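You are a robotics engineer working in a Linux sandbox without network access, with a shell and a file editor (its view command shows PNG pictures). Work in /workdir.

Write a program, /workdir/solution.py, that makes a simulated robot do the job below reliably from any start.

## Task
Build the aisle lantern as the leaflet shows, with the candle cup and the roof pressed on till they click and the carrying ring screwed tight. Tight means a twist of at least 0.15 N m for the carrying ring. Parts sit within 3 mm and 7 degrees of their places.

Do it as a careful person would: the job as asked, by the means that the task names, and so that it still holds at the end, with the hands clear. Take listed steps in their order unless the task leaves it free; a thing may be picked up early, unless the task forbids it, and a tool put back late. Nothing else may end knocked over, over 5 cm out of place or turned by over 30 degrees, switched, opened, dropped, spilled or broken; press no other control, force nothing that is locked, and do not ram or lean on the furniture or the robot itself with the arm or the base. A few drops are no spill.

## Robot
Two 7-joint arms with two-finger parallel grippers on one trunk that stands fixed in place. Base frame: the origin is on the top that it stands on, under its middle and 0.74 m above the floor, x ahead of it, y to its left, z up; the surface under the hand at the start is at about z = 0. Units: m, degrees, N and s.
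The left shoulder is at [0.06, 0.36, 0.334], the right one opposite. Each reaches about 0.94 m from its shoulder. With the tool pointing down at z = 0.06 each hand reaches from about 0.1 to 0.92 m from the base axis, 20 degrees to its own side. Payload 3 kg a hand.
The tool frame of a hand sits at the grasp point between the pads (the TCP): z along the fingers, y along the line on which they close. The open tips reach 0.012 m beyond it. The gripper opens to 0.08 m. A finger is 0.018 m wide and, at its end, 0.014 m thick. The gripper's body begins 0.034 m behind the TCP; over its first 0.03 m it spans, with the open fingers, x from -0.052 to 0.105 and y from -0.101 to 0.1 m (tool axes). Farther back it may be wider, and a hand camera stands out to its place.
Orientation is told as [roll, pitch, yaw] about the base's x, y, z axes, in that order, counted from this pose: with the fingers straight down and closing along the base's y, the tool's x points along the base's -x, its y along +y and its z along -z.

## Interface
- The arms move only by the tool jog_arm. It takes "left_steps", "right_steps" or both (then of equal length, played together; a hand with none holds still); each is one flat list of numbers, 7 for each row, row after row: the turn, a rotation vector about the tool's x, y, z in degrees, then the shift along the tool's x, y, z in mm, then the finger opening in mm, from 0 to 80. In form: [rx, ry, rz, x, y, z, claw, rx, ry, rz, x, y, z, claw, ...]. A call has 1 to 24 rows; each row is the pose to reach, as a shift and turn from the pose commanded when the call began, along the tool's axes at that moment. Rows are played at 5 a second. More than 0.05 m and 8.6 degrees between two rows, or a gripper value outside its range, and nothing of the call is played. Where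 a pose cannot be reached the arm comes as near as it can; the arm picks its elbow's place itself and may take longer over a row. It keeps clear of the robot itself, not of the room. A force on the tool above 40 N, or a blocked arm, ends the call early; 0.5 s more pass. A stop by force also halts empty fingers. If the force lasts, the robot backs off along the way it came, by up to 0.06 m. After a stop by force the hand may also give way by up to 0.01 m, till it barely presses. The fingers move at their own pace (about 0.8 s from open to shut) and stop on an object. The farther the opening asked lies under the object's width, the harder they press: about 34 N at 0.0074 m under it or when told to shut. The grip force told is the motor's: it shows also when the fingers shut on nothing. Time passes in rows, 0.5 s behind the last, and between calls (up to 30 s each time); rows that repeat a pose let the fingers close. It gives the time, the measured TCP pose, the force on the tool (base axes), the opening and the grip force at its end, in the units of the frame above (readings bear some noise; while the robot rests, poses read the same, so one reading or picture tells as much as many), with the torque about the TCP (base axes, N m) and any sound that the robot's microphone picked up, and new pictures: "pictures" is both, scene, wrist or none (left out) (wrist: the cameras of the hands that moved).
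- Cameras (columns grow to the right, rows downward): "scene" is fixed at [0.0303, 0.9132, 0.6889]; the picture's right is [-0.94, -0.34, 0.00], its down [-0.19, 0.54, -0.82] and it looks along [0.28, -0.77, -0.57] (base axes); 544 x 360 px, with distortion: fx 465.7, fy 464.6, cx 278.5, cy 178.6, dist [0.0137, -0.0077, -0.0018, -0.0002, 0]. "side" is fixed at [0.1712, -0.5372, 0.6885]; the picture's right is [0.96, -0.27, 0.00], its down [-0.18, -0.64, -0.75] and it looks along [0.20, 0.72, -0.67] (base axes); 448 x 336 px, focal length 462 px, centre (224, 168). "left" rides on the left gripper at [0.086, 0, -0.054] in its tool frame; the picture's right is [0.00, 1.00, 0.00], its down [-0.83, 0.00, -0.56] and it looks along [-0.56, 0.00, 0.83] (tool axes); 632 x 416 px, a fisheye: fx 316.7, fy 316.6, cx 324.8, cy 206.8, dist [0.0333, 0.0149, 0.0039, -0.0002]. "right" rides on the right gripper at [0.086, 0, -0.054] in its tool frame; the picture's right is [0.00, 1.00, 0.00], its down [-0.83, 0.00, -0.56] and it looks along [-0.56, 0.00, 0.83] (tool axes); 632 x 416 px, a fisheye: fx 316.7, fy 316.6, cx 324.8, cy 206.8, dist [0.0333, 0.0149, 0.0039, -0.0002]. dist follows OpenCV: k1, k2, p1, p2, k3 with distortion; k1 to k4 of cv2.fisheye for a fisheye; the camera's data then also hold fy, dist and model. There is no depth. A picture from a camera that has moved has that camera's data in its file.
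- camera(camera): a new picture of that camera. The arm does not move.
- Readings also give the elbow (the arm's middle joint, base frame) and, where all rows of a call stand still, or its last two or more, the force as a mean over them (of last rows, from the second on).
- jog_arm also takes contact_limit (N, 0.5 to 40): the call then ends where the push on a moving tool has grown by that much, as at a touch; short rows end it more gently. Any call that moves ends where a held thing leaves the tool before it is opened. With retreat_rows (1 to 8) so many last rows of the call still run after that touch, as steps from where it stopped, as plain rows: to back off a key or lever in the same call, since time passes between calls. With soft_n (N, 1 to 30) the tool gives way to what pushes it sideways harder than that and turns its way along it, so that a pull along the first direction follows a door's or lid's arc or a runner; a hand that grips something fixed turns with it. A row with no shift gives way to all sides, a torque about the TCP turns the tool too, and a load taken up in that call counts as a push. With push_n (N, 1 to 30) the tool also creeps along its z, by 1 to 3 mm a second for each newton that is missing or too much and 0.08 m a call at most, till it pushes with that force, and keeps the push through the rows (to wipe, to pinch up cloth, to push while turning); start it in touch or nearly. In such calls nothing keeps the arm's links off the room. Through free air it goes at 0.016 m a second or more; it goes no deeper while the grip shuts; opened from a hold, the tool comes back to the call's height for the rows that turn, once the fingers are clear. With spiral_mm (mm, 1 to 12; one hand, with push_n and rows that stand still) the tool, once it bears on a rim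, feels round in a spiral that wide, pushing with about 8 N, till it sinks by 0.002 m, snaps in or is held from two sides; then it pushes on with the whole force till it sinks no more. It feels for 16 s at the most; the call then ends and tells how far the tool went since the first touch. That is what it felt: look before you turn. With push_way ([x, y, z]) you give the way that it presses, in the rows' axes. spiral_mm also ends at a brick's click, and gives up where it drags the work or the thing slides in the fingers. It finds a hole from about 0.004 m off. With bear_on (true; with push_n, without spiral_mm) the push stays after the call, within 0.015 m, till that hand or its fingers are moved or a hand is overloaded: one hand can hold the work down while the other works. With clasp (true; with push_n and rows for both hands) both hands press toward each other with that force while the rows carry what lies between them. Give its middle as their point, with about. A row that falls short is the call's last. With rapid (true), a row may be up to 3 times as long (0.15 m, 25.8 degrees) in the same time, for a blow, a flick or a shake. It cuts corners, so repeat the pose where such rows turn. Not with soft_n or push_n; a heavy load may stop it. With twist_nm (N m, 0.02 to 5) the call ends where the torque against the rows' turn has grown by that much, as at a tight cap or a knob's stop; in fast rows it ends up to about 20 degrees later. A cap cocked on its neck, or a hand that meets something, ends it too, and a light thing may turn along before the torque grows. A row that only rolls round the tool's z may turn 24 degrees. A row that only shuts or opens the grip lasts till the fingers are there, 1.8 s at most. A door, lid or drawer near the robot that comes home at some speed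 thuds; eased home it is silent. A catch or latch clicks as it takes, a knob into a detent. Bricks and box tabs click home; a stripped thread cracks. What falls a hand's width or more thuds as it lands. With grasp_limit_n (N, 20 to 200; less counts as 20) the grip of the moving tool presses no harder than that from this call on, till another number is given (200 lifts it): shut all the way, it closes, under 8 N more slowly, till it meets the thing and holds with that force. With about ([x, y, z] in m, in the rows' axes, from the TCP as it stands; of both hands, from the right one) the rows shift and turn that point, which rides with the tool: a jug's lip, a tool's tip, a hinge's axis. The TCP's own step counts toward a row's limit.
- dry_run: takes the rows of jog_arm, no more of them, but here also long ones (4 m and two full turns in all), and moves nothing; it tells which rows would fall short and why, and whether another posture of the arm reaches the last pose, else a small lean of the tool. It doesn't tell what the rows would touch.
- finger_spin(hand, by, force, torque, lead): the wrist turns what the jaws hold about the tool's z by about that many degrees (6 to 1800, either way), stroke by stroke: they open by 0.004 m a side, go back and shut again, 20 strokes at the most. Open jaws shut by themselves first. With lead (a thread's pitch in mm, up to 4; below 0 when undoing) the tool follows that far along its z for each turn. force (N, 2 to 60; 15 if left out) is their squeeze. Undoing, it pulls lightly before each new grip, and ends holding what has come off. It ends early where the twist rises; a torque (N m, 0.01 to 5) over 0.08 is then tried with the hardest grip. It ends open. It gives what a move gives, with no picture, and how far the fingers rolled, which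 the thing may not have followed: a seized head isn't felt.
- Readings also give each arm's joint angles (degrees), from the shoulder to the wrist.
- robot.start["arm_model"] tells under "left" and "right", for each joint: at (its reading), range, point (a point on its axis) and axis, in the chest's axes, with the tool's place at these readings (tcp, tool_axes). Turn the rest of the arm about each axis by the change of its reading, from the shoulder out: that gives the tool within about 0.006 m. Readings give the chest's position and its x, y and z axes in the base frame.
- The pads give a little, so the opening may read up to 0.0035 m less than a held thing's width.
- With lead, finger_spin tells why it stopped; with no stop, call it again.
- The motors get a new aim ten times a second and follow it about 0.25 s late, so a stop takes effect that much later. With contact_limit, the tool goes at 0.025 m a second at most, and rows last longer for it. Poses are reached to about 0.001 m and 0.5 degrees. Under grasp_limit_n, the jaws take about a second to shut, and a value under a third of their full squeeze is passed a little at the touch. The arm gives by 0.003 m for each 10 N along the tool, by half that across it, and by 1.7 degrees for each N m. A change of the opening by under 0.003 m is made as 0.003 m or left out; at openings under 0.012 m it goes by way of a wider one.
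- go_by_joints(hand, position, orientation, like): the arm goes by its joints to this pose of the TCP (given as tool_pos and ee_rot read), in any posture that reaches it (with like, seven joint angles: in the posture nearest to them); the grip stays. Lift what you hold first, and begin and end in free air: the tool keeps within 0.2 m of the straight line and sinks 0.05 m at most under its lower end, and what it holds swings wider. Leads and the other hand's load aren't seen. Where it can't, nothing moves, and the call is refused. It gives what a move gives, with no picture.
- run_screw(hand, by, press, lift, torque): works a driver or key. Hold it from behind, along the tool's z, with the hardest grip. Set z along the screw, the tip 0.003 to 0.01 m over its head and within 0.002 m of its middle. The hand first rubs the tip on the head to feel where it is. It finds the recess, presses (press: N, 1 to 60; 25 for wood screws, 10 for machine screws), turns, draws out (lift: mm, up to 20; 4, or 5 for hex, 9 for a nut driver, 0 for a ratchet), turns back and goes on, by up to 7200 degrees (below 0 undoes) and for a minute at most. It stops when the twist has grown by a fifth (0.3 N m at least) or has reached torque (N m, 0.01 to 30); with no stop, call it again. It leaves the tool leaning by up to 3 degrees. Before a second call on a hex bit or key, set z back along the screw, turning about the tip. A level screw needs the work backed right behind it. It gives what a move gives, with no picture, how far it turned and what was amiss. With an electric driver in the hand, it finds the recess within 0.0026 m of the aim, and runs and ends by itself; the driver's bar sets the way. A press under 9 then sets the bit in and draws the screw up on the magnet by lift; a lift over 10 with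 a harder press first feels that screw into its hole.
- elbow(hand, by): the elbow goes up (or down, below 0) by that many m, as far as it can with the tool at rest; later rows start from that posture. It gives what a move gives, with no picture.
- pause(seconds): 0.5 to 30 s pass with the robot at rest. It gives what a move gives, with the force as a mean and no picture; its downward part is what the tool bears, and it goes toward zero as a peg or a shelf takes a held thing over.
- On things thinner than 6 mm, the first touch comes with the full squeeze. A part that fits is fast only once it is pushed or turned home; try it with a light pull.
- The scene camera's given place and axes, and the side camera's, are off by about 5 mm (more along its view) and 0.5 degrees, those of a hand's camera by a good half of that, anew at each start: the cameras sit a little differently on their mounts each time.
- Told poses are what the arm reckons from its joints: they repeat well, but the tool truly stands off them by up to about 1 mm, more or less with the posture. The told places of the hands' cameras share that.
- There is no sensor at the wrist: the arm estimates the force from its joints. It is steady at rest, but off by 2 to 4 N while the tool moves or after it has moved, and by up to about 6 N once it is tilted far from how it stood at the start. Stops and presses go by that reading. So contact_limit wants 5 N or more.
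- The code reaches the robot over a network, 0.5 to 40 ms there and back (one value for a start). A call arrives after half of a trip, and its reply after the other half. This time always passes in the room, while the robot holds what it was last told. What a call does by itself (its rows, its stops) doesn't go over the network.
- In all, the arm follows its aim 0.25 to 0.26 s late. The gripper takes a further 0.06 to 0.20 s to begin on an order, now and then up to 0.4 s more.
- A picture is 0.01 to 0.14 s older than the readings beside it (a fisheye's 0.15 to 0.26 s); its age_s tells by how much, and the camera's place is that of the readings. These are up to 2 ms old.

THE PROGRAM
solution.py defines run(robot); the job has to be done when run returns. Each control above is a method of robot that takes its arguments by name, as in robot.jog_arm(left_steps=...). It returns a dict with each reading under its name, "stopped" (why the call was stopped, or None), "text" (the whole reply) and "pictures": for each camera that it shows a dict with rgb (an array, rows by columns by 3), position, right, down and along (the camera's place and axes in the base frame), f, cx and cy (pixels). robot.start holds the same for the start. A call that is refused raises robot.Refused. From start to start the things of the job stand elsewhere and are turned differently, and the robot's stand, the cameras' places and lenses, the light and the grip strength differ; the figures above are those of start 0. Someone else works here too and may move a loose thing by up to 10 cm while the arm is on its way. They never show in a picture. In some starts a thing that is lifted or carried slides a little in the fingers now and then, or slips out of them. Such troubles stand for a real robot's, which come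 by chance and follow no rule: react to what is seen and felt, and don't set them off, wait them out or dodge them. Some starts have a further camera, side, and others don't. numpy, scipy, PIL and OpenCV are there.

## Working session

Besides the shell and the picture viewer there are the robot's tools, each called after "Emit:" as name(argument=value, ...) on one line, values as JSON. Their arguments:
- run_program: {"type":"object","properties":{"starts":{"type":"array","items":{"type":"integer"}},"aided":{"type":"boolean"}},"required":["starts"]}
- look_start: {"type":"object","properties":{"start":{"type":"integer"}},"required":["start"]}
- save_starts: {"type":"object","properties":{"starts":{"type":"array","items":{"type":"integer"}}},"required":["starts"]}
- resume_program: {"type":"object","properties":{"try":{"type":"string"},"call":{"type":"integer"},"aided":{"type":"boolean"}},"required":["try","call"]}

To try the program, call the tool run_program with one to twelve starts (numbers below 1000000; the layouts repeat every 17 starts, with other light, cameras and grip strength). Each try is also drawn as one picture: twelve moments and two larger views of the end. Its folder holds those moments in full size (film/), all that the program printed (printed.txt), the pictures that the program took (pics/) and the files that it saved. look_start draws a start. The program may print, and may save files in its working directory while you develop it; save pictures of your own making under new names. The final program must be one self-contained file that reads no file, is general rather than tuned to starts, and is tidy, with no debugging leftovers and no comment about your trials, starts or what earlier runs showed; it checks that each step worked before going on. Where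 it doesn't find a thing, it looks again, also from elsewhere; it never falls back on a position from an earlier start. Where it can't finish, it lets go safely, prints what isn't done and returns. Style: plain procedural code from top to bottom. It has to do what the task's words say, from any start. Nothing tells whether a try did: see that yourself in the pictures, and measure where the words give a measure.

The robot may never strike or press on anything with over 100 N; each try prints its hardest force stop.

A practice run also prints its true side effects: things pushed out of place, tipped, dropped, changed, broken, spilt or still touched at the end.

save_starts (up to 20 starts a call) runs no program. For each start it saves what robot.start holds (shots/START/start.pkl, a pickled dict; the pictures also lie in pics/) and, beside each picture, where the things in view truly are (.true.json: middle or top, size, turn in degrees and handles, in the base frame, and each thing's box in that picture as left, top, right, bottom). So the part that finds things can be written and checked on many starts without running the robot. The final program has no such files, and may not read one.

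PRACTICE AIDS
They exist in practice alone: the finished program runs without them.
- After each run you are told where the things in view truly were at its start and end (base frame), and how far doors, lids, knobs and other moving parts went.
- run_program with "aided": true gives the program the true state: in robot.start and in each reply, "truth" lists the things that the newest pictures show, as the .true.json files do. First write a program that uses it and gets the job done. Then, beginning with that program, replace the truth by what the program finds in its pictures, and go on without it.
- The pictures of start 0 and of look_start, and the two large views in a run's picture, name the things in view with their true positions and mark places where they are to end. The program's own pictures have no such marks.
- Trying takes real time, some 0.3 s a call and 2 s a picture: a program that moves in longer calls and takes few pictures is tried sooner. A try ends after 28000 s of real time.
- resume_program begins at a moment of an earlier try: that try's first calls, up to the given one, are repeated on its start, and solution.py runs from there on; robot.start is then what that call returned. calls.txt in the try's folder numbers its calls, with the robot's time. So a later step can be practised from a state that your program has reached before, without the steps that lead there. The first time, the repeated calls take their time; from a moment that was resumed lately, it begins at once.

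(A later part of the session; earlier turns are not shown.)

```bash
cd /workdir; cat src/p5_world.py src/p6_plan.py
```

```text
# ---------------------------------------------------------------- keeping track of the things

STATIONS = {"left": (0.36, 0.27, 0.36), "right": (0.33, -0.13, 0.36)}
PANES = ["pane 1", "pane 2", "pane 3", "pane 4"]


def group_of(job, name):
    """The things that move along with this one."""
    return next((group for group in (job.lantern, job.rack) if name in group), [name])


def relocate(job, name, pose):
    change = pose @ inverse(job.things[name])
    for member in group_of(job, name):
        job.things[member] = change @ job.things[member]


def standing(job, but=()):
    """The shapes and poses of the things that are not in a hand."""
    held = [load.name for load in job.held.values()]
    return [(shape_of(name), pose) for name, pose in job.things.items() if name not in held and name not in but]


def footprints(job, but):
    """Points of the table that other things and the robot stand on."""
    feet = [grid_of(arm.points[0, :2], 0.05, 0.02) for arm in job.arms.values()] + [grid_of(np.zeros(2), 0.03, 0.02)]
    return np.vstack(feet + [carried(pose, form.shell)[:, :2] for form, pose in standing(job, but)])


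def measure_load(view, load):
    """Finds how a held thing sits between the fingers now; it may have slid or swung in them."""
    form = shape_of(load.name)
    spread = (0.002, 0.0004, 0.002, 0.01, 0.04, 0.01)
    pose, match = fit(view, form, view.tool @ load.in_tool, view.tool, spread, view.blockers)
    if match < 0.45:
        for x, z, pitch in itertools.product((0, -0.004, 0.004), (0, 0.004, 0.008), (0, -3, 3, -7, 7)):
            guess = view.tool @ shift(x, 0, z) @ turn("y", pitch) @ load.in_tool
            other, other_match = fit(view, form, guess, view.tool, spread, view.blockers)
            if other_match > match + 0.03:
                pose, match = other, other_match
    if match > 0.2:
        load.in_tool = inverse(view.tool) @ pose
    return match


def measure_pane(view, load):
    """A held pane shows only its edge, so it is the two ends of that edge which tell how it sits."""
    pose = fit(view, SHAPES["pane"], view.tool @ load.in_tool, view.tool, (1e-6, 0.0005, 1e-6, 0.005, 1e-6, 0.005),
               view.blockers)[0]
    side = np.sign(carried(inverse(pose), view.camera[:3, 3])[0])
    ends = np.array([(0.0485, 0, 0), (0.0485, 0, 0.123), (0.0415, 0, 0.123)]) * [side, 1, 1]
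    marks = pixels_of(view, carried(pose, ends))
    rows = np.arange(marks[0, 1] - 40, marks[2, 1] + 40, 0.1)
    line = np.column_stack([np.polyval(np.polyfit(marks[:, 1], marks[:, 0], 1), rows), rows])
    before, after = (sampled(view.lab, line + (0, offset)) for offset in (-1, 1))
    beyond = sampled(view.lab, line - (0, 3))
    pale = np.hypot(beyond[:, 1], beyond[:, 2]) < 0.2 * (beyond[:, 0] + 16)
    change = np.linalg.norm((after - before) * CHANNEL_WEIGHTS, axis=1)
    paired = np.minimum(change, 2 * np.interp(rows + marks[2, 1] - marks[1, 1], rows, ndimage.maximum_filter(change, 60)))
    merits = np.array([(after - before)[:, 1:] @ (0.5, 1) * pale, change + paired])
    merits *= np.exp(-((rows - marks[:2, 1:]) / 25) ** 2)
    found, clear = rows[np.argmax(merits, axis=1)], merits.max(axis=1) > 5

    def moved(step):
        return shift(step[0], 0, step[1]) @ turn("y", step[2])

    def misfit(step):
        ends_seen = pixels_of(view, carried(view.tool @ moved(step) @ inverse(view.tool) @ pose, ends[:2]))
        return np.r_[(ends_seen[:, 1] - found) * clear * 2, step / (0.001, 0.001, 0.7)]

    load.in_tool = moved(least_squares(misfit, np.zeros(3), x_scale=(0.001, 0.001, 1)).x) @ inverse(view.tool) @ pose


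def take_view(job, hand):
    """A picture from the camera of a hand at rest."""
    job.now = job.robot.pause(seconds=0.5)
    check_loads(job)
    view = read_view(job.robot.camera(camera=hand)["pictures"][hand])
    view.hand, view.tool = hand, tool_of(job, hand)
    view.camera = view.tool @ job.mounts[hand]
    view.blockers = [(hand_shape(job.now[hand + "_grip_width"]), view.tool)]
    if hand in job.held:
        load = job.held[hand]
        (measure_pane if kind_of(load.name) == "pane" else measure_load)(view, load)
        view.blockers.append((shape_of(load.name), view.tool @ load.in_tool))
    view.maps = colour_maps(view, table_behind(view, job.table, view.blockers))
    return view


def identify(job, views, name, rests, middle, reach):
    """The pose at which the thing best explains colours and edges in the views, or None if it does so nowhere."""
    form, last = shape_of(name), job.things.get(name)
    group = group_of(job, name)
    if last is None:
        riders = [("pane", slot) for slot in SLOTS if name == "block"]
    else:
        riders = [(rider, inverse(last) @ job.things[rider]) for rider in group if rider != name]
    same_colour = [(rider, pose) for rider, pose in riders if shape_of(rider).colour == form.colour]
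    whole = joined([(name, np.eye(4))] + same_colour) if same_colour else form
    guesses = [(0, guess) for guess in search(views, whole, rests, middle, reach, footprints(job, group))]
    best, best_score = None, 0
    for bonus, guess in ([] if last is None else [(0.05, last)]) + guesses:
        view = max(views, key=lambda view: likeness([view], whole, guess[None])[0] / distance(guess, view.camera))
        blockers = view.blockers + standing(job, group) + [(shape_of(rider), guess @ pose) for rider, pose in riders]
        pose, match = fit_on_table(view, form, guess, blockers, kind_of(name) in PERIODS)
        score = match + likeness(views, whole, pose[None])[0]
        if (score > 0.75 or bonus and match > 0.36) and score + bonus > best_score:
            best, best_score = pose, score + bonus
    return best


def rests_of(name):
    """The ways in which a thing can lie on the table."""
    if name == "ring":
        return [turn("z", angle) @ rest for rest in RING_RESTS for angle in range(0, 360, 30)]
    return [turn("z", angle) for angle in range(0, PERIODS.get(name, 1), 15)]


def locate(job, views, name):
    """Looks for a thing round the place where it was last. Returns whether it was found."""
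    last = job.things[name]
    middle = carried(last, (shape_of(name).low + shape_of(name).high) / 2)[:2]
    rests = rests_of(name)
    if name in ("frame", "roof", "block"):
        rests = [turn("z", angle) @ last for angle in (0, -12, 12, -24, 24, -36, 36)]
    pose = identify(job, views, name, rests, middle, 0.12)
    if pose is not None:
        relocate(job, name, pose)
    return pose is not None


def discover(job, views, name):
    """Looks for a thing all over the table. Returns whether it was found."""
    pose = identify(job, views, name, rests_of(name), (0.38, 0.05), (0.38, 0.6))
    if pose is not None:
        job.things[name] = pose
    return pose is not None


def look_round(job, hand, place):
    """Four views from a place over the table, with the wrist rolled on by a quarter turn each time."""
    arm = job.arms[hand]
    postures, costs = postures_for(job, hand, (shift(*place) @ DOWN)[None])
    if np.isinf(costs[0]):
        return []
    postures = np.repeat(postures, 4, axis=0)
    postures[:, 6] = (arm.low[6] + arm.high[6]) / 2 + np.array([-135, -45, 45, 135])
    travel(job, hand, None, postures)
    views = [take_view(job, hand)]
    for posture in postures[1:]:
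        follow(job, hand, posture)
        views.append(take_view(job, hand))
    return views


def set_mount(job, hand, mount, views):
    job.mounts[hand] = mount
    for view in views:
        view.camera = view.tool @ mount
        view.maps = colour_maps(view, table_behind(view, job.table, view.blockers))


def first_survey(job):
    """Finds the table and every thing on it, and how the cameras sit on the hands."""
    views = {hand: look_round(job, hand, STATIONS[hand]) for hand in HANDS}
    everything = views["left"] + views["right"]
    job.table, job.wall = find_table(everything)
    for hand in HANDS:
        mounts = [mount_by_fingers(view, job.now[hand + "_grip_width"]) for view in views[hand][:2]]
        set_mount(job, hand, max(mounts, key=lambda result: result[1])[0], views[hand])
    names = [name for name in SHAPES if name != "pane"]
    missing = [name for name in names if not discover(job, everything, name)]
    for hand in HANDS:
        set_mount(job, hand, tilt_of_camera(views[hand], job.things) @ job.mounts[hand], views[hand])
    for hand, place in (("right", (0.42, 0.1, 0.33)), ("left", (0.42, 0.4, 0.36)), ("right", (0.42, -0.32, 0.33))):
        if missing:
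            everything += look_round(job, hand, place)
            missing = [name for name in missing if not discover(job, everything, name)]
    if set(missing) - {"leaflet"}:
        raise Trouble("cannot find the " + ", the ".join(missing))
    job.rack += PANES
    job.things.update({pane: job.things["block"] @ slot for pane, slot in zip(PANES, SLOTS)})


def find_again(job, name):
    """Looks from several places for a thing that is not where it was."""
    views = []
    first, second = HANDS if job.things[name][1, 3] > 0.05 else HANDS[::-1]
    for hand, place in ((first, STATIONS[first]), (second, STATIONS[second]), ("right", (0.42, 0.1, 0.36))):
        views += look_round(job, hand, place)
        if locate(job, views, name) or (len(views) > 4 and group_of(job, name) == [name] and discover(job, views, name)):
            return
    raise Trouble(f"cannot find the {name}")


# ---------------------------------------------------------------- choosing grips

LIFT = 0.14
# For each thing: its width where it is gripped, the opening before the grip and the squeeze in N.
GRIPPED = {"frame": (0.014, 0.034, 200), "cup": (0.0445, 0.062, 200), "candle": (0.0355, 0.054, 20),
           "pane": (0.003, 0.022, 200), "roof": (0.0356, 0.056, 200), "hood": (0.0535, 0.072, 200),
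           "ring": (0.0265, 0.068, 200)}
# The grip on the ring's loop for screwing, in the ring's frame.
LOOP_GRIP = shift(z=0.047) @ DOWN


def footing(pose):
    """The pose of a thing that stands. For one that lies, a level pose under its foot end, however it is rolled."""
    if lean(pose) < 45:
        return pose
    return shift(*carried(pose, np.array([0, 0, 0.0056]))[:2]) @ turn("z", heading(pose[:3, 2]))


def grips_for(name, pose, goals, for_building):
    """Pairs of effort and tool pose in the thing's own frame, the plainest first. A pitch raises the camera."""
    kind = kind_of(name)
    if kind == "frame":
        # Pushed by a post at its back, the frame digs its front edge into the table.
        ahead = unit(carried(inverse(pose), goals[0][:3, 3]))
        grips = [(0.8 - ahead @ post[:3, 3] / 0.07, shift(z=0.124) @ post @ turn("z", yaw) @ DOWN)
                 for post in (turn("z", corner) @ shift(0.052, 0.052) for corner in QUARTERS) for yaw in QUARTERS
                 if ahead @ post[:3, 3] > -0.01]
    elif kind == "ring" and for_building:
        # The other hand needs the side of the loop free, so the camera is turned or raised from there.
        grips = [(pitch / 30, inverse(pose) @ footing(pose) @ shift(z=0.0155) @ turn("yz", (pitch, yaw)) @ DOWN)
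                 for yaw, pitch in ((0, 0), (180, 30), (180, 45))]
    elif kind == "ring":
        grips = [(abs(pitch) / 40 + effort, np.array([
            inverse(pose) @ footing(pose) @ shift(along, 0, 0.0155) @ turn("yz", (pitch, side + yaw)) @ DOWN
            for side in (0, 180) for yaw in yaws])) for pitch in (0, 15, -18, 30, 42)
            for effort, along, yaws in ((0, 0, (0, -15, 15)), (0.6, 0.003, (-45, -30, 30, 45)), (1.2, 0.02, (60, 75, 90, 105, 120)))]
    else:
        height = {"cup": 0.038, "candle": 0.036, "pane": 0.114, "roof": 0.063, "hood": 0.013}[kind]
        pitches = (0,) if for_building and kind in ("cup", "candle", "roof") else (0, 15, -18, 30, -30, 42, 52)
        grips = [(max(pitch / 30, -pitch / 20) + abs(aside) * 40, shift(aside, 0, height) @ turn("y", pitch) @ DOWN)
                 for pitch in pitches for aside in ((0, 0.02, -0.02) if kind == "pane" else (0,))]
    return sorted(grips, key=lambda grip: grip[0])


def alike(name, poses):
    """All the poses in which a thing looks as it does in one of these."""
    period = 360 if name == "frame" else PERIODS.get(kind_of(name), 15)
    return np.array([pose @ turn("z", angle) for pose in poses for angle in range(0, 360, period)])


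def height_over(goal):
    """From how far up a thing is lowered to a goal, so that it clears the frame's posts."""
    return max(0.08, 0.16 - goal[2, 3])


def best_reach(job, hand, name, poses, grip, height):
    """The easiest of the thing's poses at which to hold it in that grip, coming down from that height, or None."""
    tools = poses @ grip
    poses = np.broadcast_to(poses, tools.shape)
    postures, costs = postures_for(job, hand, tools)
    paths = [postures]
    for part in (0.5, 1):
        postures, reached = solve(job.arms[hand], shift(z=part * height) @ tools, postures)
        costs = np.where(reached, np.maximum(costs, strain(job.arms[hand], postures)), np.inf)
        paths.insert(0, postures)
    costs += np.abs(postures - posture_of(job, hand)).mean(axis=1) / 500
    for posture in job.failed[hand]:
        costs += np.abs(postures - posture).max(axis=1) < 25
    around = surroundings(job, hand, [name])
    best = None
    for index in np.argsort(costs):
        if costs[index] >= (best.cost if best else 2.5):
            break
        path = np.array(paths)[:, index]
        gap = clearance(job, hand, path, around, GRIPPED[kind_of(name)][1]).min()
        cost = costs[index] + 0.01 / np.clip(gap, 1e-4, 0.03) - 1 / 3
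        if gap > 0.006 and cost < (best.cost if best else np.inf):
            best = SimpleNamespace(hand=hand, cost=cost, pose=poses[index], tool=tools[index], postures=path,
                                   height=height)
    return best


def plan_grip(job, name, pose, goals, hands=HANDS, for_building=True):
    """The easiest way to grip a thing at that pose with which it can also be put at one of the goals, or None."""
    best = None
    for (effort, grip), hand in itertools.product(grips_for(name, pose, goals, for_building), hands):
        if best and best.cost < effort + 0.15:
            break
        plan = best_reach(job, hand, name, alike(name, [pose]), grip, LIFT)
        if plan and goals:
            arrival = best_reach(job, hand, name, alike(name, goals), inverse(plan.pose) @ plan.tool, height_over(goals[0]))
            plan.cost += arrival.cost if arrival else np.inf
        if plan and plan.cost + effort < (best.cost if best else np.inf):
            best = plan
            best.cost += effort
            best.for_building = for_building
    return best


def free_places(job, name):
    """Poses at which a thing can be put aside, the roomiest first."""
    if kind_of(name) == "pane":
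        slots = [job.things["block"] @ slot for slot in SLOTS]
        return [slot for slot in slots if all(distance(slot, job.things[pane]) > 0.02 for pane in job.rack[1:])]
    places = grid_of((0.4, 0.05), (0.2, 0.4), 0.02)
    room = cKDTree(footprints(job, [name])).query(places)[0] - 1.42 * shape_of(name).high[0]
    room = np.minimum(room, np.min(-places @ job.table[:, :2].T - job.table[:, 2], axis=1) - 0.12)
    merit = np.minimum(room, 0.08) - 0.15 * np.linalg.norm(places - (0.38, 0), axis=1)
    chosen = []
    for index in np.argsort(-merit):
        if room[index] > 0.02 and all(np.linalg.norm(places[index] - other) > 0.07 for other in chosen):
            chosen.append(places[index])
    if name == "ring":
        rest = turn("z", -heading(job.things[name][:3, 2])) @ shift(*-job.things[name][:2, 3]) @ job.things[name]
        return [shift(*place) @ turn("z", yaw) @ rest for place in chosen[:5] for yaw in QUARTERS]
    return [shift(*place) for place in chosen[:8]]


def roomier_place(job, hemmed=None):
    """The pose to slide the frame to, away from the arms, the mast and a thing that it hems in, or None."""
    frame = job.things["frame"]
    steps = grid_of(np.zeros(2), 0.15, 0.006)
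    places = frame[:2, 3] + steps
    posts = np.array([arm.points[0, :2] for arm in job.arms.values()] + [(0, 0)])
    lack = np.max(np.array([0.275, 0.275, 0.25]) - cdist(places, posts), axis=1).clip(0)
    if hemmed:
        lack += (0.3 - np.linalg.norm(places - job.things[hemmed][:2, 3], axis=1)).clip(0) / 2
    here = np.argmin(np.linalg.norm(steps, axis=1))
    others = np.vstack([carried(inverse(frame) @ pose, form.shell) for form, pose in standing(job, job.lantern)])
    tree = cKDTree(others[:, :2])
    gaps = np.min([tree.query(part * steps @ frame[:2, :2], p=np.inf)[0] for part in np.linspace(0, 1, 12)], axis=0)
    free = gaps > min(0.08, gaps[here] - 0.001)
    best = np.argmin(np.where(free, 5 * lack + np.linalg.norm(steps, axis=1), np.inf))
    return shift(*steps[best]) @ frame if lack[here] - lack[best] > 0.012 else None


def imagined(job, gone, **placed):
    """The job as it would stand with some things gone and some at other poses."""
    things = {name: pose for name, pose in job.things.items() if name not in gone}
    return SimpleNamespace(**{**vars(job), "things": {**things, **placed}})


def effort_to_grip(job, name):
    plan = plan_grip(job, name, job.things[name], [], for_building=False)
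    return plan.cost if plan else 10


def blocker_of(job, hemmed):
    """The loose neighbour whose absence would help most to grip the last of the hemmed things."""
    name = hemmed[-1]
    loose = [other for other in ("cup", "candle", "roof", "hood", "ring") if other not in job.lantern + hemmed]
    if not set(job.lantern) & set(PANES) and roomier_place(job, name) is not None:
        loose.append("frame")
    near = [other for other in loose if distance(job.things[other], job.things[name]) < 0.25]
    if not near:
        raise Trouble(f"the hands cannot get at the {name}")
    return min(near, key=lambda other: effort_to_grip(imagined(job, group_of(job, other)), name)
               + distance(job.things[other], job.things[name]))


def plan_screwing(job, hand):
    """Postures with the tool upright over the stud, the wrist rolled from one end of its range to the other in the
    way that tightens, or None if the hand has no room for that."""
    arm = job.arms[hand]
    plan = best_reach(job, hand, "ring", alike("hood", [job.things["frame"]]), shift(z=0.215) @ LOOP_GRIP, 0.08)
    if plan is None or plan.cost > 1.5:
        return None
    postures = np.repeat(plan.postures[-1:], 31, axis=0)
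    postures[:, 6] = np.linspace(arm.low[6] + 12, arm.high[6] - 12, 31)[::int(np.sign(arm.axes[6] @ arm.tool[:3, 2]))]
    return postures if clearance(job, hand, postures, surroundings(job, hand, ["ring"])).min() > 0.003 else None


def plan_hand_over(job, giver):
    """The easiest postures for the giver to hold the ring out and for the taker to stand off from its loop."""
    taker = OTHER[giver]
    side = 1 if taker == "left" else -1
    toward_giver = -job.held[giver].in_tool[2, :3]
    rings = np.array([shift(x, -0.03 * side, z) @ turn("zxz", (90 - heading(toward_giver), tilt, 90 + 90 * side + yaw))
                      for x in (0.36, 0.44) for z in (0.34, 0.42) for yaw in (-25, 0, 25) for tilt in (45, 65, 85)])
    offers = rings @ inverse(job.held[giver].in_tool)
    giving, effort = postures_for(job, giver, offers)
    gaps = clearance(job, giver, giving, surroundings(job, giver))
    best = None
    for grip in (LOOP_GRIP, turn("z", 180) @ LOOP_GRIP):
        if grip[:2, 0] @ unit(toward_giver[:2]) > 0.3:
            continue
        taking, costs = postures_for(job, taker, rings @ grip)
        waiting, reached = solve(job.arms[taker], rings @ grip @ shift(z=-0.12), taking)
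        costs = np.where(reached, effort + np.maximum(costs, strain(job.arms[taker], waiting)), np.inf)
        for index in np.argsort(costs)[:12]:
            gap = clearance(job, taker, waiting[index, None], surroundings(job, taker, other_posture=giving[index]), 0.024)
            cost = costs[index] + 0.01 / np.clip(min(gap[0], gaps[index]), 1e-4, 0.04)
            if cost < (best.cost if best else 5):
                best = SimpleNamespace(cost=cost, grip=grip, offer=offers[index], giving=giving[index],
                                       waiting=waiting[index])
    return best
```

```bash
cd /workdir; cat src/p7_hands.py src/p8_job.py
```

```text
# ---------------------------------------------------------------- taking things and putting them down


def anchor_of(job, name):
    """The thing that shows best where this one is."""
    group = group_of(job, name)
    return "roof" if "roof" in group else group[0]


def look_for(job, hand, name):
    """Finds a thing anew in a picture. Returns how far it is from where it was thought to be."""
    anchor = anchor_of(job, name)
    before = job.things[anchor]
    if not locate(job, [take_view(job, hand)], anchor):
        rise(job, hand, 0.3)
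        find_again(job, anchor)
        return np.inf
    points = shape_of(anchor).shell
    return np.linalg.norm(carried(footing(job.things[anchor]), points) - carried(footing(before), points), axis=1).max()


def tool_for(job, hand, name, spot, height=0.0):
    """The tool's pose that brings the load, or else the tool itself, that high over a spot on a thing."""
    grip = inverse(job.held[hand].in_tool) if hand in job.held else np.eye(4)
    return shift(z=height) @ footing(job.things[name]) @ spot @ grip


def close_in(job, plan, name, spot, low):
    """Goes to a low height over a spot on a thing and checks its place by sight. Returns False if it has moved."""
    hand = plan.hand
    travel(job, hand, shift(z=plan.height) @ plan.tool, plan.postures)
    moved = look_for(job, hand, name)
    if moved > 0.012:
        return False
    if moved > 0.004:
        move_freely(job, hand, tool_for(job, hand, name, spot, plan.height))
    for _ in range(3):
        if not move(job, hand, tool_for(job, hand, name, spot, low), contact_limit=10):
            job.failed[hand].append(plan.postures[0])
            break
        if look_for(job, hand, name) > 0.012:
            break
        if distance(tool_for(job, hand, name, spot, low), job.aim[hand]) < 0.0025:
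            return True
    rise(job, hand, plan.tool[2, 3] + plan.height)
    return False


def grasp(job, hand, name, in_tool, width, squeeze, tolerance=0.003):
    """Shuts the fingers on a thing. Returns False, with the fingers open again, if they do not find its width."""
    opening = job.opening[hand]
    set_opening(job, hand, 0, grasp_limit_n=squeeze)
    found = job.now[hand + "_grip_width"]
    if abs(found - width) > tolerance or found < 0.001:
        print("grasp found", found)
        set_opening(job, hand, opening)
        return False
    job.held[hand] = SimpleNamespace(name=name, in_tool=in_tool, width=found, opening=opening)
    return True


def release(job, hand):
    load = job.held.pop(hand)
    job.things[load.name] = tool_of(job, hand) @ load.in_tool
    set_opening(job, hand, load.opening)


def take(job, name, plan):
    """Grips a thing as planned. Returns False, with the hand up again, if that has to be planned anew."""
    hand = plan.hand
    width, opening, squeeze = GRIPPED[kind_of(name)]
    grip = inverse(footing(job.things[name])) @ plan.tool
    variant = inverse(job.things[name]) @ plan.pose
    top = carried(job.things[name], shape_of(name).shell)[:, 2].max()
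    set_opening(job, hand, opening)
    low = max(top + 0.025 - plan.tool[2, 3], 0.11 - (plan.tool @ job.mounts[hand])[2, 3])
    if not close_in(job, plan, name, grip, low):
        return False
    tool = tool_for(job, hand, name, grip)
    if move(job, hand, tool, contact_limit=8):
        tolerance = 0.03 if name == "ring" and not plan.for_building else 0.003
        if grasp(job, hand, name, inverse(tool) @ job.things[name] @ variant, width, squeeze, tolerance):
            return True
    job.failed[hand].append(plan.postures[0])
    rise(job, hand, plan.tool[2, 3] + plan.height)
    return False


def lift(job, hand):
    """Lifts what the hand has gripped off its place."""
    rise(job, hand, job.aim[hand][2, 3] + LIFT)
    if job.held[hand].name in job.rack:
        job.rack.remove(job.held[hand].name)


def put_down(job, hand, spots):
    """Sets the load down at the first of the spots that the hand can reach."""
    load = job.held[hand]
    take_view(job, hand)
    for spot in spots:
        plan = best_reach(job, hand, load.name, alike(load.name, [spot]), inverse(load.in_tool), LIFT)
        if plan:
            travel(job, hand, shift(z=LIFT) @ plan.tool, plan.postures)
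            take_view(job, hand)
            move(job, hand, shift(z=-0.001) @ plan.pose @ inverse(load.in_tool), contact_limit=6)
            if distance(tool_of(job, hand) @ load.in_tool, plan.pose) < 0.005:
                release(job, hand)
                job.things[load.name] = plan.pose
                if kind_of(load.name) == "pane":
                    job.rack.append(load.name)
            rise(job, hand, plan.tool[2, 3] + LIFT)
            if hand not in job.held:
                return
    raise Trouble(f"no place to put the {load.name} down")


def slide_frame(job, goal):
    """Slides the frame over the table by one of its posts."""
    plan = plan_grip(job, "frame", job.things["frame"], [goal])
    if plan is None:
        raise Trouble("no grip on the frame")
    if take(job, "frame", plan):
        hand = plan.hand
        load = job.held.pop(hand)
        move(job, hand, shift(z=0.002) @ job.aim[hand])
        move(job, hand, shift(z=0.002) @ goal @ inverse(load.in_tool), contact_limit=15)
        frame = tool_of(job, hand) @ load.in_tool
        relocate(job, "frame", shift(*frame[:2, 3]) @ turn("z", heading(frame[:3, 0])))
        move(job, hand, job.things["frame"] @ inverse(load.in_tool), contact_limit=8)
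        set_opening(job, hand, load.opening)
        rise(job, hand, plan.tool[2, 3] + LIFT)
        look_for(job, hand, "frame")


def move_aside(job, name, spots, hemmed=()):
    """Moves a thing to one of the spots, or else moves what keeps the hands from it."""
    if plan_grip(job, name, job.things[name], [], for_building=False):
        for spot in spots:
            plan = plan_grip(job, name, job.things[name], [spot], for_building=False)
            if plan:
                if take(job, name, plan):
                    lift(job, plan.hand)
                    put_down(job, plan.hand, [spot] + free_places(job, name))
                return
    blocker = blocker_of(job, [*hemmed, name])
    if blocker == "frame":
        slide_frame(job, roomier_place(job, name))
    else:
        move_aside(job, blocker, free_places(job, blocker), [*hemmed, name])


def fetch(job, name, seats, hands=HANDS):
    """Lifts a thing in a grip with which it can be put into one of its seats in the frame. Returns the hand."""
    for _ in range(12):
        for hand, load in job.held.items():
            if load.name == name:
                return hand
        goals = [job.things["frame"] @ seat for seat in seats]
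        plan = plan_grip(job, name, job.things[name], goals, hands)
        if plan is None:
            move_aside(job, name, (spot for spot in free_places(job, name) if plan_grip(job, name, spot, goals, hands)))
        elif take(job, name, plan):
            lift(job, plan.hand)
    raise Trouble(f"cannot get hold of the {name}")


# ---------------------------------------------------------------- building the lantern

# For each part: the height of its foot when it is seated, and how far above that it first meets the lantern.
SEATS = {"cup": (0.018, 0.007), "candle": (0.051, 0.0145), "pane": (0.018, 0.124), "roof": (0.135, 0.007),
         "hood": (0.203, 0.023), "ring": (0.219, 0.007)}


def seats_for(job, name):
    """The poses in the frame at which a part can go."""
    if name == "ring":
        return [shift(z=SEATS[name][0]) @ turn("z", angle) for angle in range(0, 360, 30)]
    if kind_of(name) != "pane":
        return [shift(z=SEATS[name][0])]
    panes = [job.things[part] for part in job.lantern if kind_of(part) == "pane"]
    return [groove for groove in GROOVES if all(distance(job.things["frame"] @ groove, pane) > 0.02 for pane in panes)]


def height_of_load(job, hand):
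    return (tool_of(job, hand) @ job.held[hand].in_tool)[2, 3]


def push(job, hand, force, rows, **options):
    """Presses straight down with that force."""
    down = (-tool_of(job, hand)[2, :3]).tolist()
    jog(job, hand, [(np.zeros(6), job.opening[hand])] * rows, push_n=force, push_way=down, **options)


def ease(job, hand):
    """Lets the arm's spring relax until the tool barely presses."""
    excess = job.now[hand + "_ft_force"][2] - 3
    if excess > 1:
        move(job, hand, shift(z=0.0003 * excess) @ job.aim[hand])
        job.aim[hand] = tool_of(job, hand)


def enter_grooves(job, hand, seat):
    """Dips one corner of the pane into its groove and draws it up to that groove's floor, so that the other
    corner clears its post. Returns False if the pane met something."""
    away = -np.sign((job.things["frame"] @ seat)[:3, 0] @ job.aim[hand][:3, 0])
    steps = ([(-1.5, -7, 3.5)] * 3 + [(-1.5, depth, 3.5) for depth in (-5, -3, -1.5, -0.5, 0.5)]
             + [(along, 0.5, 3.5) for along in (-1.5, -0.5, 0.5, 1, 1)]
             + [(1, depth, 3.5) for depth in (1.5, 2.5, 3.5, 4.5)] + [(0.7, 6, 2.5), (0.4, 8, 1.2), (0, 10, 0), (0, 12, 0)])
    spots = [seat @ shift(away * along / 1000, 0, SEATS["pane"][1] - depth / 1000) @ turn("y", away * tilt)
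             for along, depth, tilt in steps]
    return pass_through(job, hand, [tool_for(job, hand, "frame", spot) for spot in spots], contact_limit=7)


def lower(job, hand, seat):
    """Lowers the part in the hand from just over its seat. Returns whether it went down into it."""
    kind = kind_of(job.held[hand].name)
    height, entry = SEATS[kind]
    if kind == "pane":
        if not enter_grooves(job, hand, seat):
            return False
    else:
        move(job, hand, tool_for(job, hand, "frame", seat, entry + 0.005), contact_limit=7)
        if not move(job, hand, tool_for(job, hand, "frame", seat, entry - 0.004), 0.008, contact_limit=7):
            print("rim", round(height_of_load(job, hand) - height, 4))
            push(job, hand, 10, 5, spiral_mm=3)
            ease(job, hand)
    for limit in (7, 9):
        if height + 0.0025 < height_of_load(job, hand) < height + entry - 0.002:
            move(job, hand, tool_for(job, hand, "frame", seat, -0.0005), contact_limit=limit)
    print(kind, "down", round(height_of_load(job, hand) - height, 4), job.now[hand + "_ft_force"], job.clicked)
    return height_of_load(job, hand) < height + 0.0035


def is_seated(job, hand, seat):
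    """Looks whether the part in the hand sits at its seat."""
    look_for(job, hand, "frame")
    error = difference(job.things["frame"] @ seat, tool_of(job, hand) @ job.held[hand].in_tool)
    print(job.held[hand].name, "seated", np.round(error[:3] * 1000, 1), np.round(np.degrees(error[3:]), 1))
    return np.linalg.norm(error[:3]) < 0.004 and np.degrees(np.linalg.norm(error[3:5])) < 5


def insert(job, hand):
    """Sets the part in the hand into its seat, and keeps hold of it. Returns the seat."""
    load = job.held[hand]
    for _ in range(6):
        goals = [job.things["frame"] @ seat for seat in seats_for(job, load.name)]
        plan = best_reach(job, hand, load.name, alike(load.name, goals), inverse(load.in_tool), height_over(goals[0]))
        if plan is None:
            put_down(job, hand, free_places(job, load.name))
            raise Trouble(f"the {load.name} cannot be set in with this grip")
        seat = inverse(job.things["frame"]) @ plan.pose
        job.clicked = False
        if close_in(job, plan, "frame", seat, SEATS[kind_of(load.name)][1] + 0.008):
            if lower(job, hand, seat) and (job.clicked or is_seated(job, hand, seat)):
                return seat
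            rise(job, hand, plan.tool[2, 3] + plan.height)
    raise Trouble(f"the {load.name} does not go in")


def press_home(job, hand, forces):
    """Presses the part in the hand down, harder each time, until it clicks."""
    for force in forces:
        if not job.clicked:
            push(job, hand, force, 12)
            print("pressed", force, job.clicked, round(height_of_load(job, hand), 4), job.now[hand + "_ft_force"])
    if not job.clicked:
        raise Trouble(f"the {job.held[hand].name} did not click")


def install(job, name):
    """Fetches a part and sets it into the lantern."""
    hand = fetch(job, name, seats_for(job, name))
    seat = insert(job, hand)
    if name in ("cup", "roof"):
        press_home(job, hand, (22, 27, 30) if name == "cup" else (28, 30, 30))
    ease(job, hand)
    release(job, hand)
    job.things[name] = job.things["frame"] @ seat
    job.lantern.append(name)
    job.failed = {hand: [] for hand in HANDS}
    rise(job, hand, job.aim[hand][2, 3] + height_over(seat))


def hand_over(job, giver):
    """Passes the ring to the other hand, which takes it by the loop with the nut pointing away."""
    taker = OTHER[giver]
    load = job.held[giver]
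    take_view(job, giver)
    plan = plan_hand_over(job, giver)
    if plan is None:
        put_down(job, giver, free_places(job, "ring"))
        raise Trouble("the ring cannot be handed over with this grip")
    set_opening(job, taker, 0.024)
    travel(job, giver, plan.offer, plan.giving[None])
    follow(job, taker, plan.waiting)
    take_view(job, giver)
    view, ring = take_view(job, taker), tool_of(job, giver) @ load.in_tool
    blockers = view.blockers + [(hand_shape(load.width), tool_of(job, giver))]
    fits = [fit(view, SHAPES["ring"], ring @ turn("z", roll), ring, (0.001, 0.001, 0.001, 0.02, 0.02, 0.2), blockers)
            for roll in (0, -20, 20, -40, 40)]
    seen, match = max(fits, key=lambda result: result[1])
    print("ring seen", np.round([f[1] for f in fits], 2), np.round(difference(ring, seen), 4))
    tool = (seen if match > 0.3 else ring) @ plan.grip
    move_freely(job, taker, tool @ shift(z=-0.04))
    taken = move(job, taker, tool, contact_limit=8) and grasp(job, taker, "ring", inverse(plan.grip), 0.0055, 200)
    if taken:
        release(job, giver)
    move(job, taker, tool @ shift(z=-0.12), 0.1)
    if not taken:
        raise Trouble("the other hand missed the ring")


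def screw_down(job, hand):
    """Turns the ring by half turns until it is tight."""
    roll = plan_screwing(job, hand)[:, 6]
    way = np.sign(roll[-1] - roll[0])
    turned = stops = 0
    for _ in range(16):
        job.held[hand].opening = 0.06
        release(job, hand)
        if (posture_of(job, hand)[6] - roll[0]) * way > 180:
            jog(job, hand, [(np.radians([0, 0, 0, 0, 0, -22.5 * min(row, 8)]), 0.06) for row in range(1, 10)])
        look_for(job, hand, "roof")
        foot = max(0.215, 0.219 - 0.00125 * turned / 360)
        yaw = heading(-tool_of(job, hand)[:3, 0])
        move(job, hand, shift(*job.things["roof"][:2, 3], foot) @ turn("z", yaw) @ LOOP_GRIP, contact_limit=8)
        if not grasp(job, hand, "ring", inverse(LOOP_GRIP), 0.0055, 200):
            raise Trouble("the fingers missed the ring's loop")
        before = tool_of(job, hand)
        t0 = job.now[hand + "_ft_torque"][2]
        stroke = min(180, (roll[-1] - posture_of(job, hand)[6]) * way)
        rows = [(np.radians([0, 0, 0, 0, 0, angle]), 0) for angle in np.linspace(0, stroke, int(stroke / 7.6) + 2)[1:]]
        stopped = not jog(job, hand, rows, push_n=12, twist_nm=0.3)
        angle = (heading(before[:3, 0]) - heading(tool_of(job, hand)[:3, 0]) + 30) % 360 - 30
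        turned += angle
        print("stroke", round(stroke), round(angle), round(turned), bool(stopped), round(tool_of(job, hand)[2, 3], 4), job.now[hand + "_ft_force"], t0, job.now[hand + "_ft_torque"])
        ease(job, hand)
        stops = stops + 1 if stopped and turned > 800 else 0
        if stops == 2:
            return
    raise Trouble("the ring does not get tight")


def fit_ring(job):
    """Fetches the ring, sets it on the stud and screws it tight."""
    givers = [OTHER[hand] for hand in HANDS if plan_screwing(job, hand) is not None]
    hand = fetch(job, "ring", [], givers)
    if job.held[hand].width > 0.015:
        hand_over(job, hand)
        hand = OTHER[hand]
    insert(job, hand)
    ease(job, hand)
    screw_down(job, hand)
    take_view(job, hand)
    print("ring foot", height_of_load(job, hand))
    release(job, hand)
    job.lantern.append("ring")
    rise(job, hand, 0.36)


def make_room(job, hemmed=None):
    """Slides the frame away from the arms' feet, and from a thing that it hems in, if the hands lack room there."""
    for _ in range(4):
        goal = roomier_place(job, hemmed)
        if goal is None:
            return
        slide_frame(job, goal)


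def keep_ring_in_reach(job):
    """Slides the frame away from the ring, while that can still be done, if the lantern would hem the ring in."""
    frame = job.things["frame"]
    finished = imagined(job, PANES, **{name: frame @ shift(z=SEATS[name][0]) for name in ("roof", "hood")})
    if effort_to_grip(finished, "ring") > 2.6:
        make_room(job, "ring")


def begin(robot):
    start = robot.start
    job = SimpleNamespace(robot=robot, now=start, arms={hand: read_arm(start, hand) for hand in HANDS}, things={},
                          held={}, opening={hand: start[hand + "_grip_width"] for hand in HANDS},
                          lantern=["frame"], rack=["block"], clicked=False, failed={hand: [] for hand in HANDS})
    job.aim = {hand: tool_of(job, hand) for hand in HANDS}
    views = {name: read_view(picture) for name, picture in start["pictures"].items()}
    job.mounts = {hand: inverse(tool_of(job, hand)) @ views[hand].camera for hand in HANDS}
    job.table, job.wall = find_table(views.values())
    return job


def run(robot):
    job = begin(robot)
    for hand in HANDS:
        rise(job, hand, 0.4)
    first_survey(job)
    make_room(job)
    for name in ["cup", "candle", *PANES, "roof", "hood"]:
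        if name == PANES[0]:
            keep_ring_in_reach(job)
        install(job, name)
    fit_ring(job)
```

```bash
cd /workdir; cat dev/harness.py dev/kin.py dev/kin.sh dev/ed.py solution.py
```

```text
import pickle,time,sys,traceback,functools,numpy as np
import sol, truth
LOG=[]; TAG=['']; TRUE={}; JOB=[None]; CALLS=[]
class Spy:
    def __init__(s,r,verbose=False):
        s._r=r; s.start=r.start; s.Refused=r.Refused; s.last=r.start; s.v=verbose; s.truth=[]; s.n=0
    def __getattr__(s,n):
        f=getattr(s._r,n)
        def call(**k):
            r=f(**k); s.n+=1
            if 'left_tool_pos' in r: s.last=r
            CALLS.append((TAG[0],n,k,{a:b for a,b in r.items() if a!='pictures'}))
            for c,p in (r.get('pictures') or {}).items():
                LOG.append((TAG[0],c,{**s.last,**r,'pictures':{c:p}}))
                s.truth=r.get('truth') or []
                TRUE.clear(); TRUE.update(truth.true_things(s.truth))
            if n=='go_by_joints' and 'like' in k:
                d=np.array(r[k['hand']+'_joint angles'])-k['like']
                if np.abs(d).max()>10: print('  [posture off]',k['hand'],np.round(k['like']),np.round(d))
            if n in('jog_arm','go_by_joints','pause'):
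                ex=[l[:150] for l in r['text'].split('\n') if l.startswith('heard') or 'out of reach' in l]
                if r.get('stopped') and 'as much as was asked' not in r['stopped']: ex.append(r['stopped'][:90])
                if ex and s.v: print(f'  [{s.n} t{r["time_s"]:.0f} {TAG[0]}]',ex)
            return r
        return call
def err(name,pose):
    c=[v for k,v in TRUE.items() if sol.kind_of(k)==sol.kind_of(name)]
    if not c: return ''
    t=min(c,key=lambda v:sol.distance(v,pose)); per=sol.PERIODS.get(sol.kind_of(name),0)
    if name=='ring': per=0
    d=(pose[:3,3]-t[:3,3])*1000; a=(sol.heading(pose[:3,0])-sol.heading(t[:3,0])+per/2)%per-per/2 if per else 0
    return f'err({d[0]:.1f},{d[1]:.1f},{d[2]:.1f};{a:.0f})'
def wrap(name,after=None,tag=None):
    f=getattr(sol,name)
    @functools.wraps(f)
    def g(*a,**k):
        old=TAG[0]
        if tag: TAG[0]=tag(*a,**k)
        try: r=f(*a,**k)
        finally: TAG[0]=old
        if after: after(r,*a,**k)
        return r
    setattr(sol,name,g)
STATE={}
def snap():
    j=JOB[0]
    if j is not None: STATE[len(LOG)-1]=pickle.loads(pickle.dumps({k:v for k,v in vars(j).items() if k not in('robot','now','arms')}))
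def instrument():
    def begun(r,*a): JOB[0]=r
    wrap('begin',begun)
    wrap('take_view',lambda r,*a:snap())
    def looked(r,job,hand,name,*a):
        an=sol.anchor_of(job,name); t=f'  #{len(LOG)-1} look {hand[0]} {an} moved {r*1000:.1f} {err(an,job.things[an])}'
        if hand in job.held:
            l=job.held[hand]; t+=f' | {l.name} {err(l.name,sol.tool_of(job,hand)@l.in_tool)}'
        print(t)
    wrap('look_for',looked)
    def took(r,job,name,plan): print(f'take {name} {plan.hand} cost {plan.cost:.1f} lean {180-sol.lean(plan.tool):.0f} ->',r,job.now[plan.hand+'_grip_width'],'t',job.now['time_s'])
    wrap('take',took,lambda job,name,plan:'take '+name)
    wrap('insert',None,lambda job,hand,*a:'ins '+job.held[hand].name)
    wrap('install',None,lambda job,name:name)
    wrap('put_down',lambda r,*a:print('put down'),lambda job,hand,*a:'put '+job.held[hand].name)
    wrap('hand_over',lambda r,*a:print('handed over'),lambda *a:'hand over'); wrap('screw_down',None,lambda *a:'screw')
    wrap('slide_frame',lambda r,*a:print('slid frame'))
    wrap('find_again',lambda r,job,name:print('found again',name),lambda job,name:'find '+name)
def save(): pickle.dump(LOG,open('log.pkl','wb')); pickle.dump((STATE,CALLS),open('state.pkl','wb'))
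def main(robot,fn=None):
    out=sys.stdout; sys.stdout=open('trace.txt','w',buffering=1)
    instrument(); t0=time.time(); spy=Spy(robot,True)
    try: (fn or sol.run)(spy)
    except Exception: traceback.print_exc(file=sys.stdout)
    print('END calls',spy.n,'pics',len(LOG),'sim',spy.last['time_s'],'real',round(time.time()-t0),'cpu',round(time.process_time()))
    save(); sys.stdout=out
"""Kinematic dry run of the job's logic with perfect sight."""
import sys,time,pickle,traceback,numpy as np
import sol, truth
from sol import *
lay=pickle.load(open('/workdir/dev/layouts.pkl','rb'))
class Refused(Exception): pass
class Fake:
    Refused=Refused
    def __init__(s,st):
        s.start=st; s.arms={h:read_arm(st,h) for h in HANDS}; s.q={h:np.array(st[h+'_joint angles'],float) for h in HANDS}; s.w={h:0.08 for h in HANDS}
        for a in s.arms.values(): a.high[3]+=4
        s.n=0
    def read(s,stopped=None):
        r={'stopped':stopped,'text':'','time_s':0}; s.n+=1
        for h in HANDS:
            T=tool_poses(s.arms[h],s.q[h][None])[0]
            r.update({h+'_tool_pos':T[:3,3].tolist(),h+'_ee_rot':Rotation.from_matrix((T@DOWN)[:3,:3]).as_euler('xyz',degrees=True).tolist(),h+'_joint angles':s.q[h].tolist(),h+'_grip_width':s.w[h],h+'_ft_force':[0,0,0],h+'_ft_torque':[0,0,0]})
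        return r
    def go_by_joints(s,hand,position,orientation,like):
        s.q[hand]=solve(s.arms[hand],(shift(*position)@turn('xyz',orientation)@DOWN)[None],np.array([like]))[0][0]; return s.read()
    def jog_arm(s,left_steps=None,right_steps=None,**o):
        for h,st in(('left',left_steps),('right',right_steps)):
            if st:
                rows=np.reshape(st,(-1,7)); T=tool_poses(s.arms[h],s.q[h][None])[0]
                for r in rows[np.unique(np.r_[np.arange(0,len(rows),4),len(rows)-1])]:
                    s.q[h]=solve(s.arms[h],nudged(T,np.r_[r[3:6]/1000,np.radians(r[:3])])[None],s.q[h][None])[0][0]
                s.w[h]=max(rows[-1,6]/1000,0.003)
        return s.read()
    def pause(s,**k): return s.read()
OUT=[]
def d(p): return f"{p.hand[0]}{p.cost:.1f}/{np.degrees(np.arcsin(p.tool[2,0])):.0f}"
def patch():
    sol.take_view=lambda job,hand:SimpleNamespace(blockers=[]); sol.look_for=lambda *a:0; sol.check_loads=lambda job:None
    sol.fit=lambda view,form,pose,*a:(pose,1.0-difference(a[0],pose)[5]**2); sol.press_home=lambda *a:None; sol.screw_down=lambda *a:None; sol.print=lambda *a:OUT.append('| '+' '.join(map(str,a))) if str(a[0]).startswith('Not') else None
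    def grasp(job,hand,name,in_tool,width,squeeze,tol=0):
        job.held[hand]=SimpleNamespace(name=name,in_tool=in_tool,width=width,opening=job.opening[hand]); set_opening(job,hand,width); return True
    sol.grasp=grasp
    take=sol.take
    def t(job,name,plan):
        r=take(job,name,plan); OUT.append(f'{name[:2]}:{d(plan)}'+('' if r else '!')); return r
    sol.take=t
    put=sol.put_down
    def p(job,hand,spots): put(job,hand,spots); OUT.append('>')
    sol.put_down=p
def things_of(s,seed=None):
    things={**{k:v for k,v in truth.layout(s).items() if k=='leaflet'},**{k:v.copy() for k,v in lay[s].items()}}
    if seed:
        rng=np.random.default_rng(seed)
        for name in rng.permutation(['frame','cup','candle','roof','hood','ring'])[:3]:
            for _ in range(100):
                a=rng.uniform(0,2*np.pi); c=shift(*things[name][:2,3]); P=shift(*rng.uniform(0.04,0.1)*np.array([np.cos(a),np.sin(a)]))@c@turn('z',rng.uniform(-180,180))@inverse(c)@things[name]
                pts=carried(P,shape_of(name).shell)[:,:2]
                oth=np.vstack([carried(v,shape_of(k).shell)[:,:2] for k,v in things.items() if k!=name])
                if cKDTree(oth).query(pts)[0].min()>0.025 and cdist(pts,[(0,0),(0.06,0.36),(0.06,-0.36)]).min(axis=0).__gt__([0.1,0.14,0.14]).all() and P[0,3]>0.08 and P[1,3]>-0.36: things[name]=P; break
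    return things
def go(s,seed=None):
    st=pickle.load(open(f'/workdir/shots/{s}/start.pkl','rb')); robot=Fake(st); OUT.clear()
    def survey(job):
        job.things=things_of(s,seed); job.rack+=PANES
        job.things.update({pane: job.things["block"] @ slot for pane, slot in zip(PANES, SLOTS)})
        job.table=np.array([[1,0,-0.75],[-1,0,-0.1],[0,1,-0.7],[0,-1,-0.45]]) if s==5 else job.table
        go.job=job
    sol.first_survey=survey
    t0=time.time()
    try: sol.run(robot)
    except Exception as e: OUT.append('FAIL '+(str(e) if isinstance(e,Trouble) else traceback.format_exc()[-500:]))
    print(s,seed or '',' '.join(OUT),f'({time.time()-t0:.0f}s)',flush=True)
if __name__=='__main__':
    patch()
    for s in eval(sys.argv[1]): go(*s) if isinstance(s,tuple) else go(s)
#!/bin/bash
cd /workdir/dev; export OMP_NUM_THREADS=1
python3 kin.py "list($1)[0::2]" > /tmp/a.txt 2>&1 & python3 kin.py "list($1)[1::2]" > /tmp/b.txt 2>&1; wait; cat /tmp/a.txt /tmp/b.txt | sort -n -s
def edit(p,*pairs):
    p='/workdir/src/'+p; s=open(p).read()
    for a,b in pairs:
        assert s.count(a)==1,(p,s.count(a),a[:70])
        s=s.replace(a,b)
    open(p,'w').write(s)
def cut(p,start,end,new):
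    p='/workdir/src/'+p; s=open(p).read(); i=s.index(start); j=s.index(end,i) if end else len(s)
    open(p,'w').write(s[:i]+new+s[j:])
import sys
sys.path.insert(0,'/workdir/dev')
import harness
def run(robot): harness.main(robot)
```

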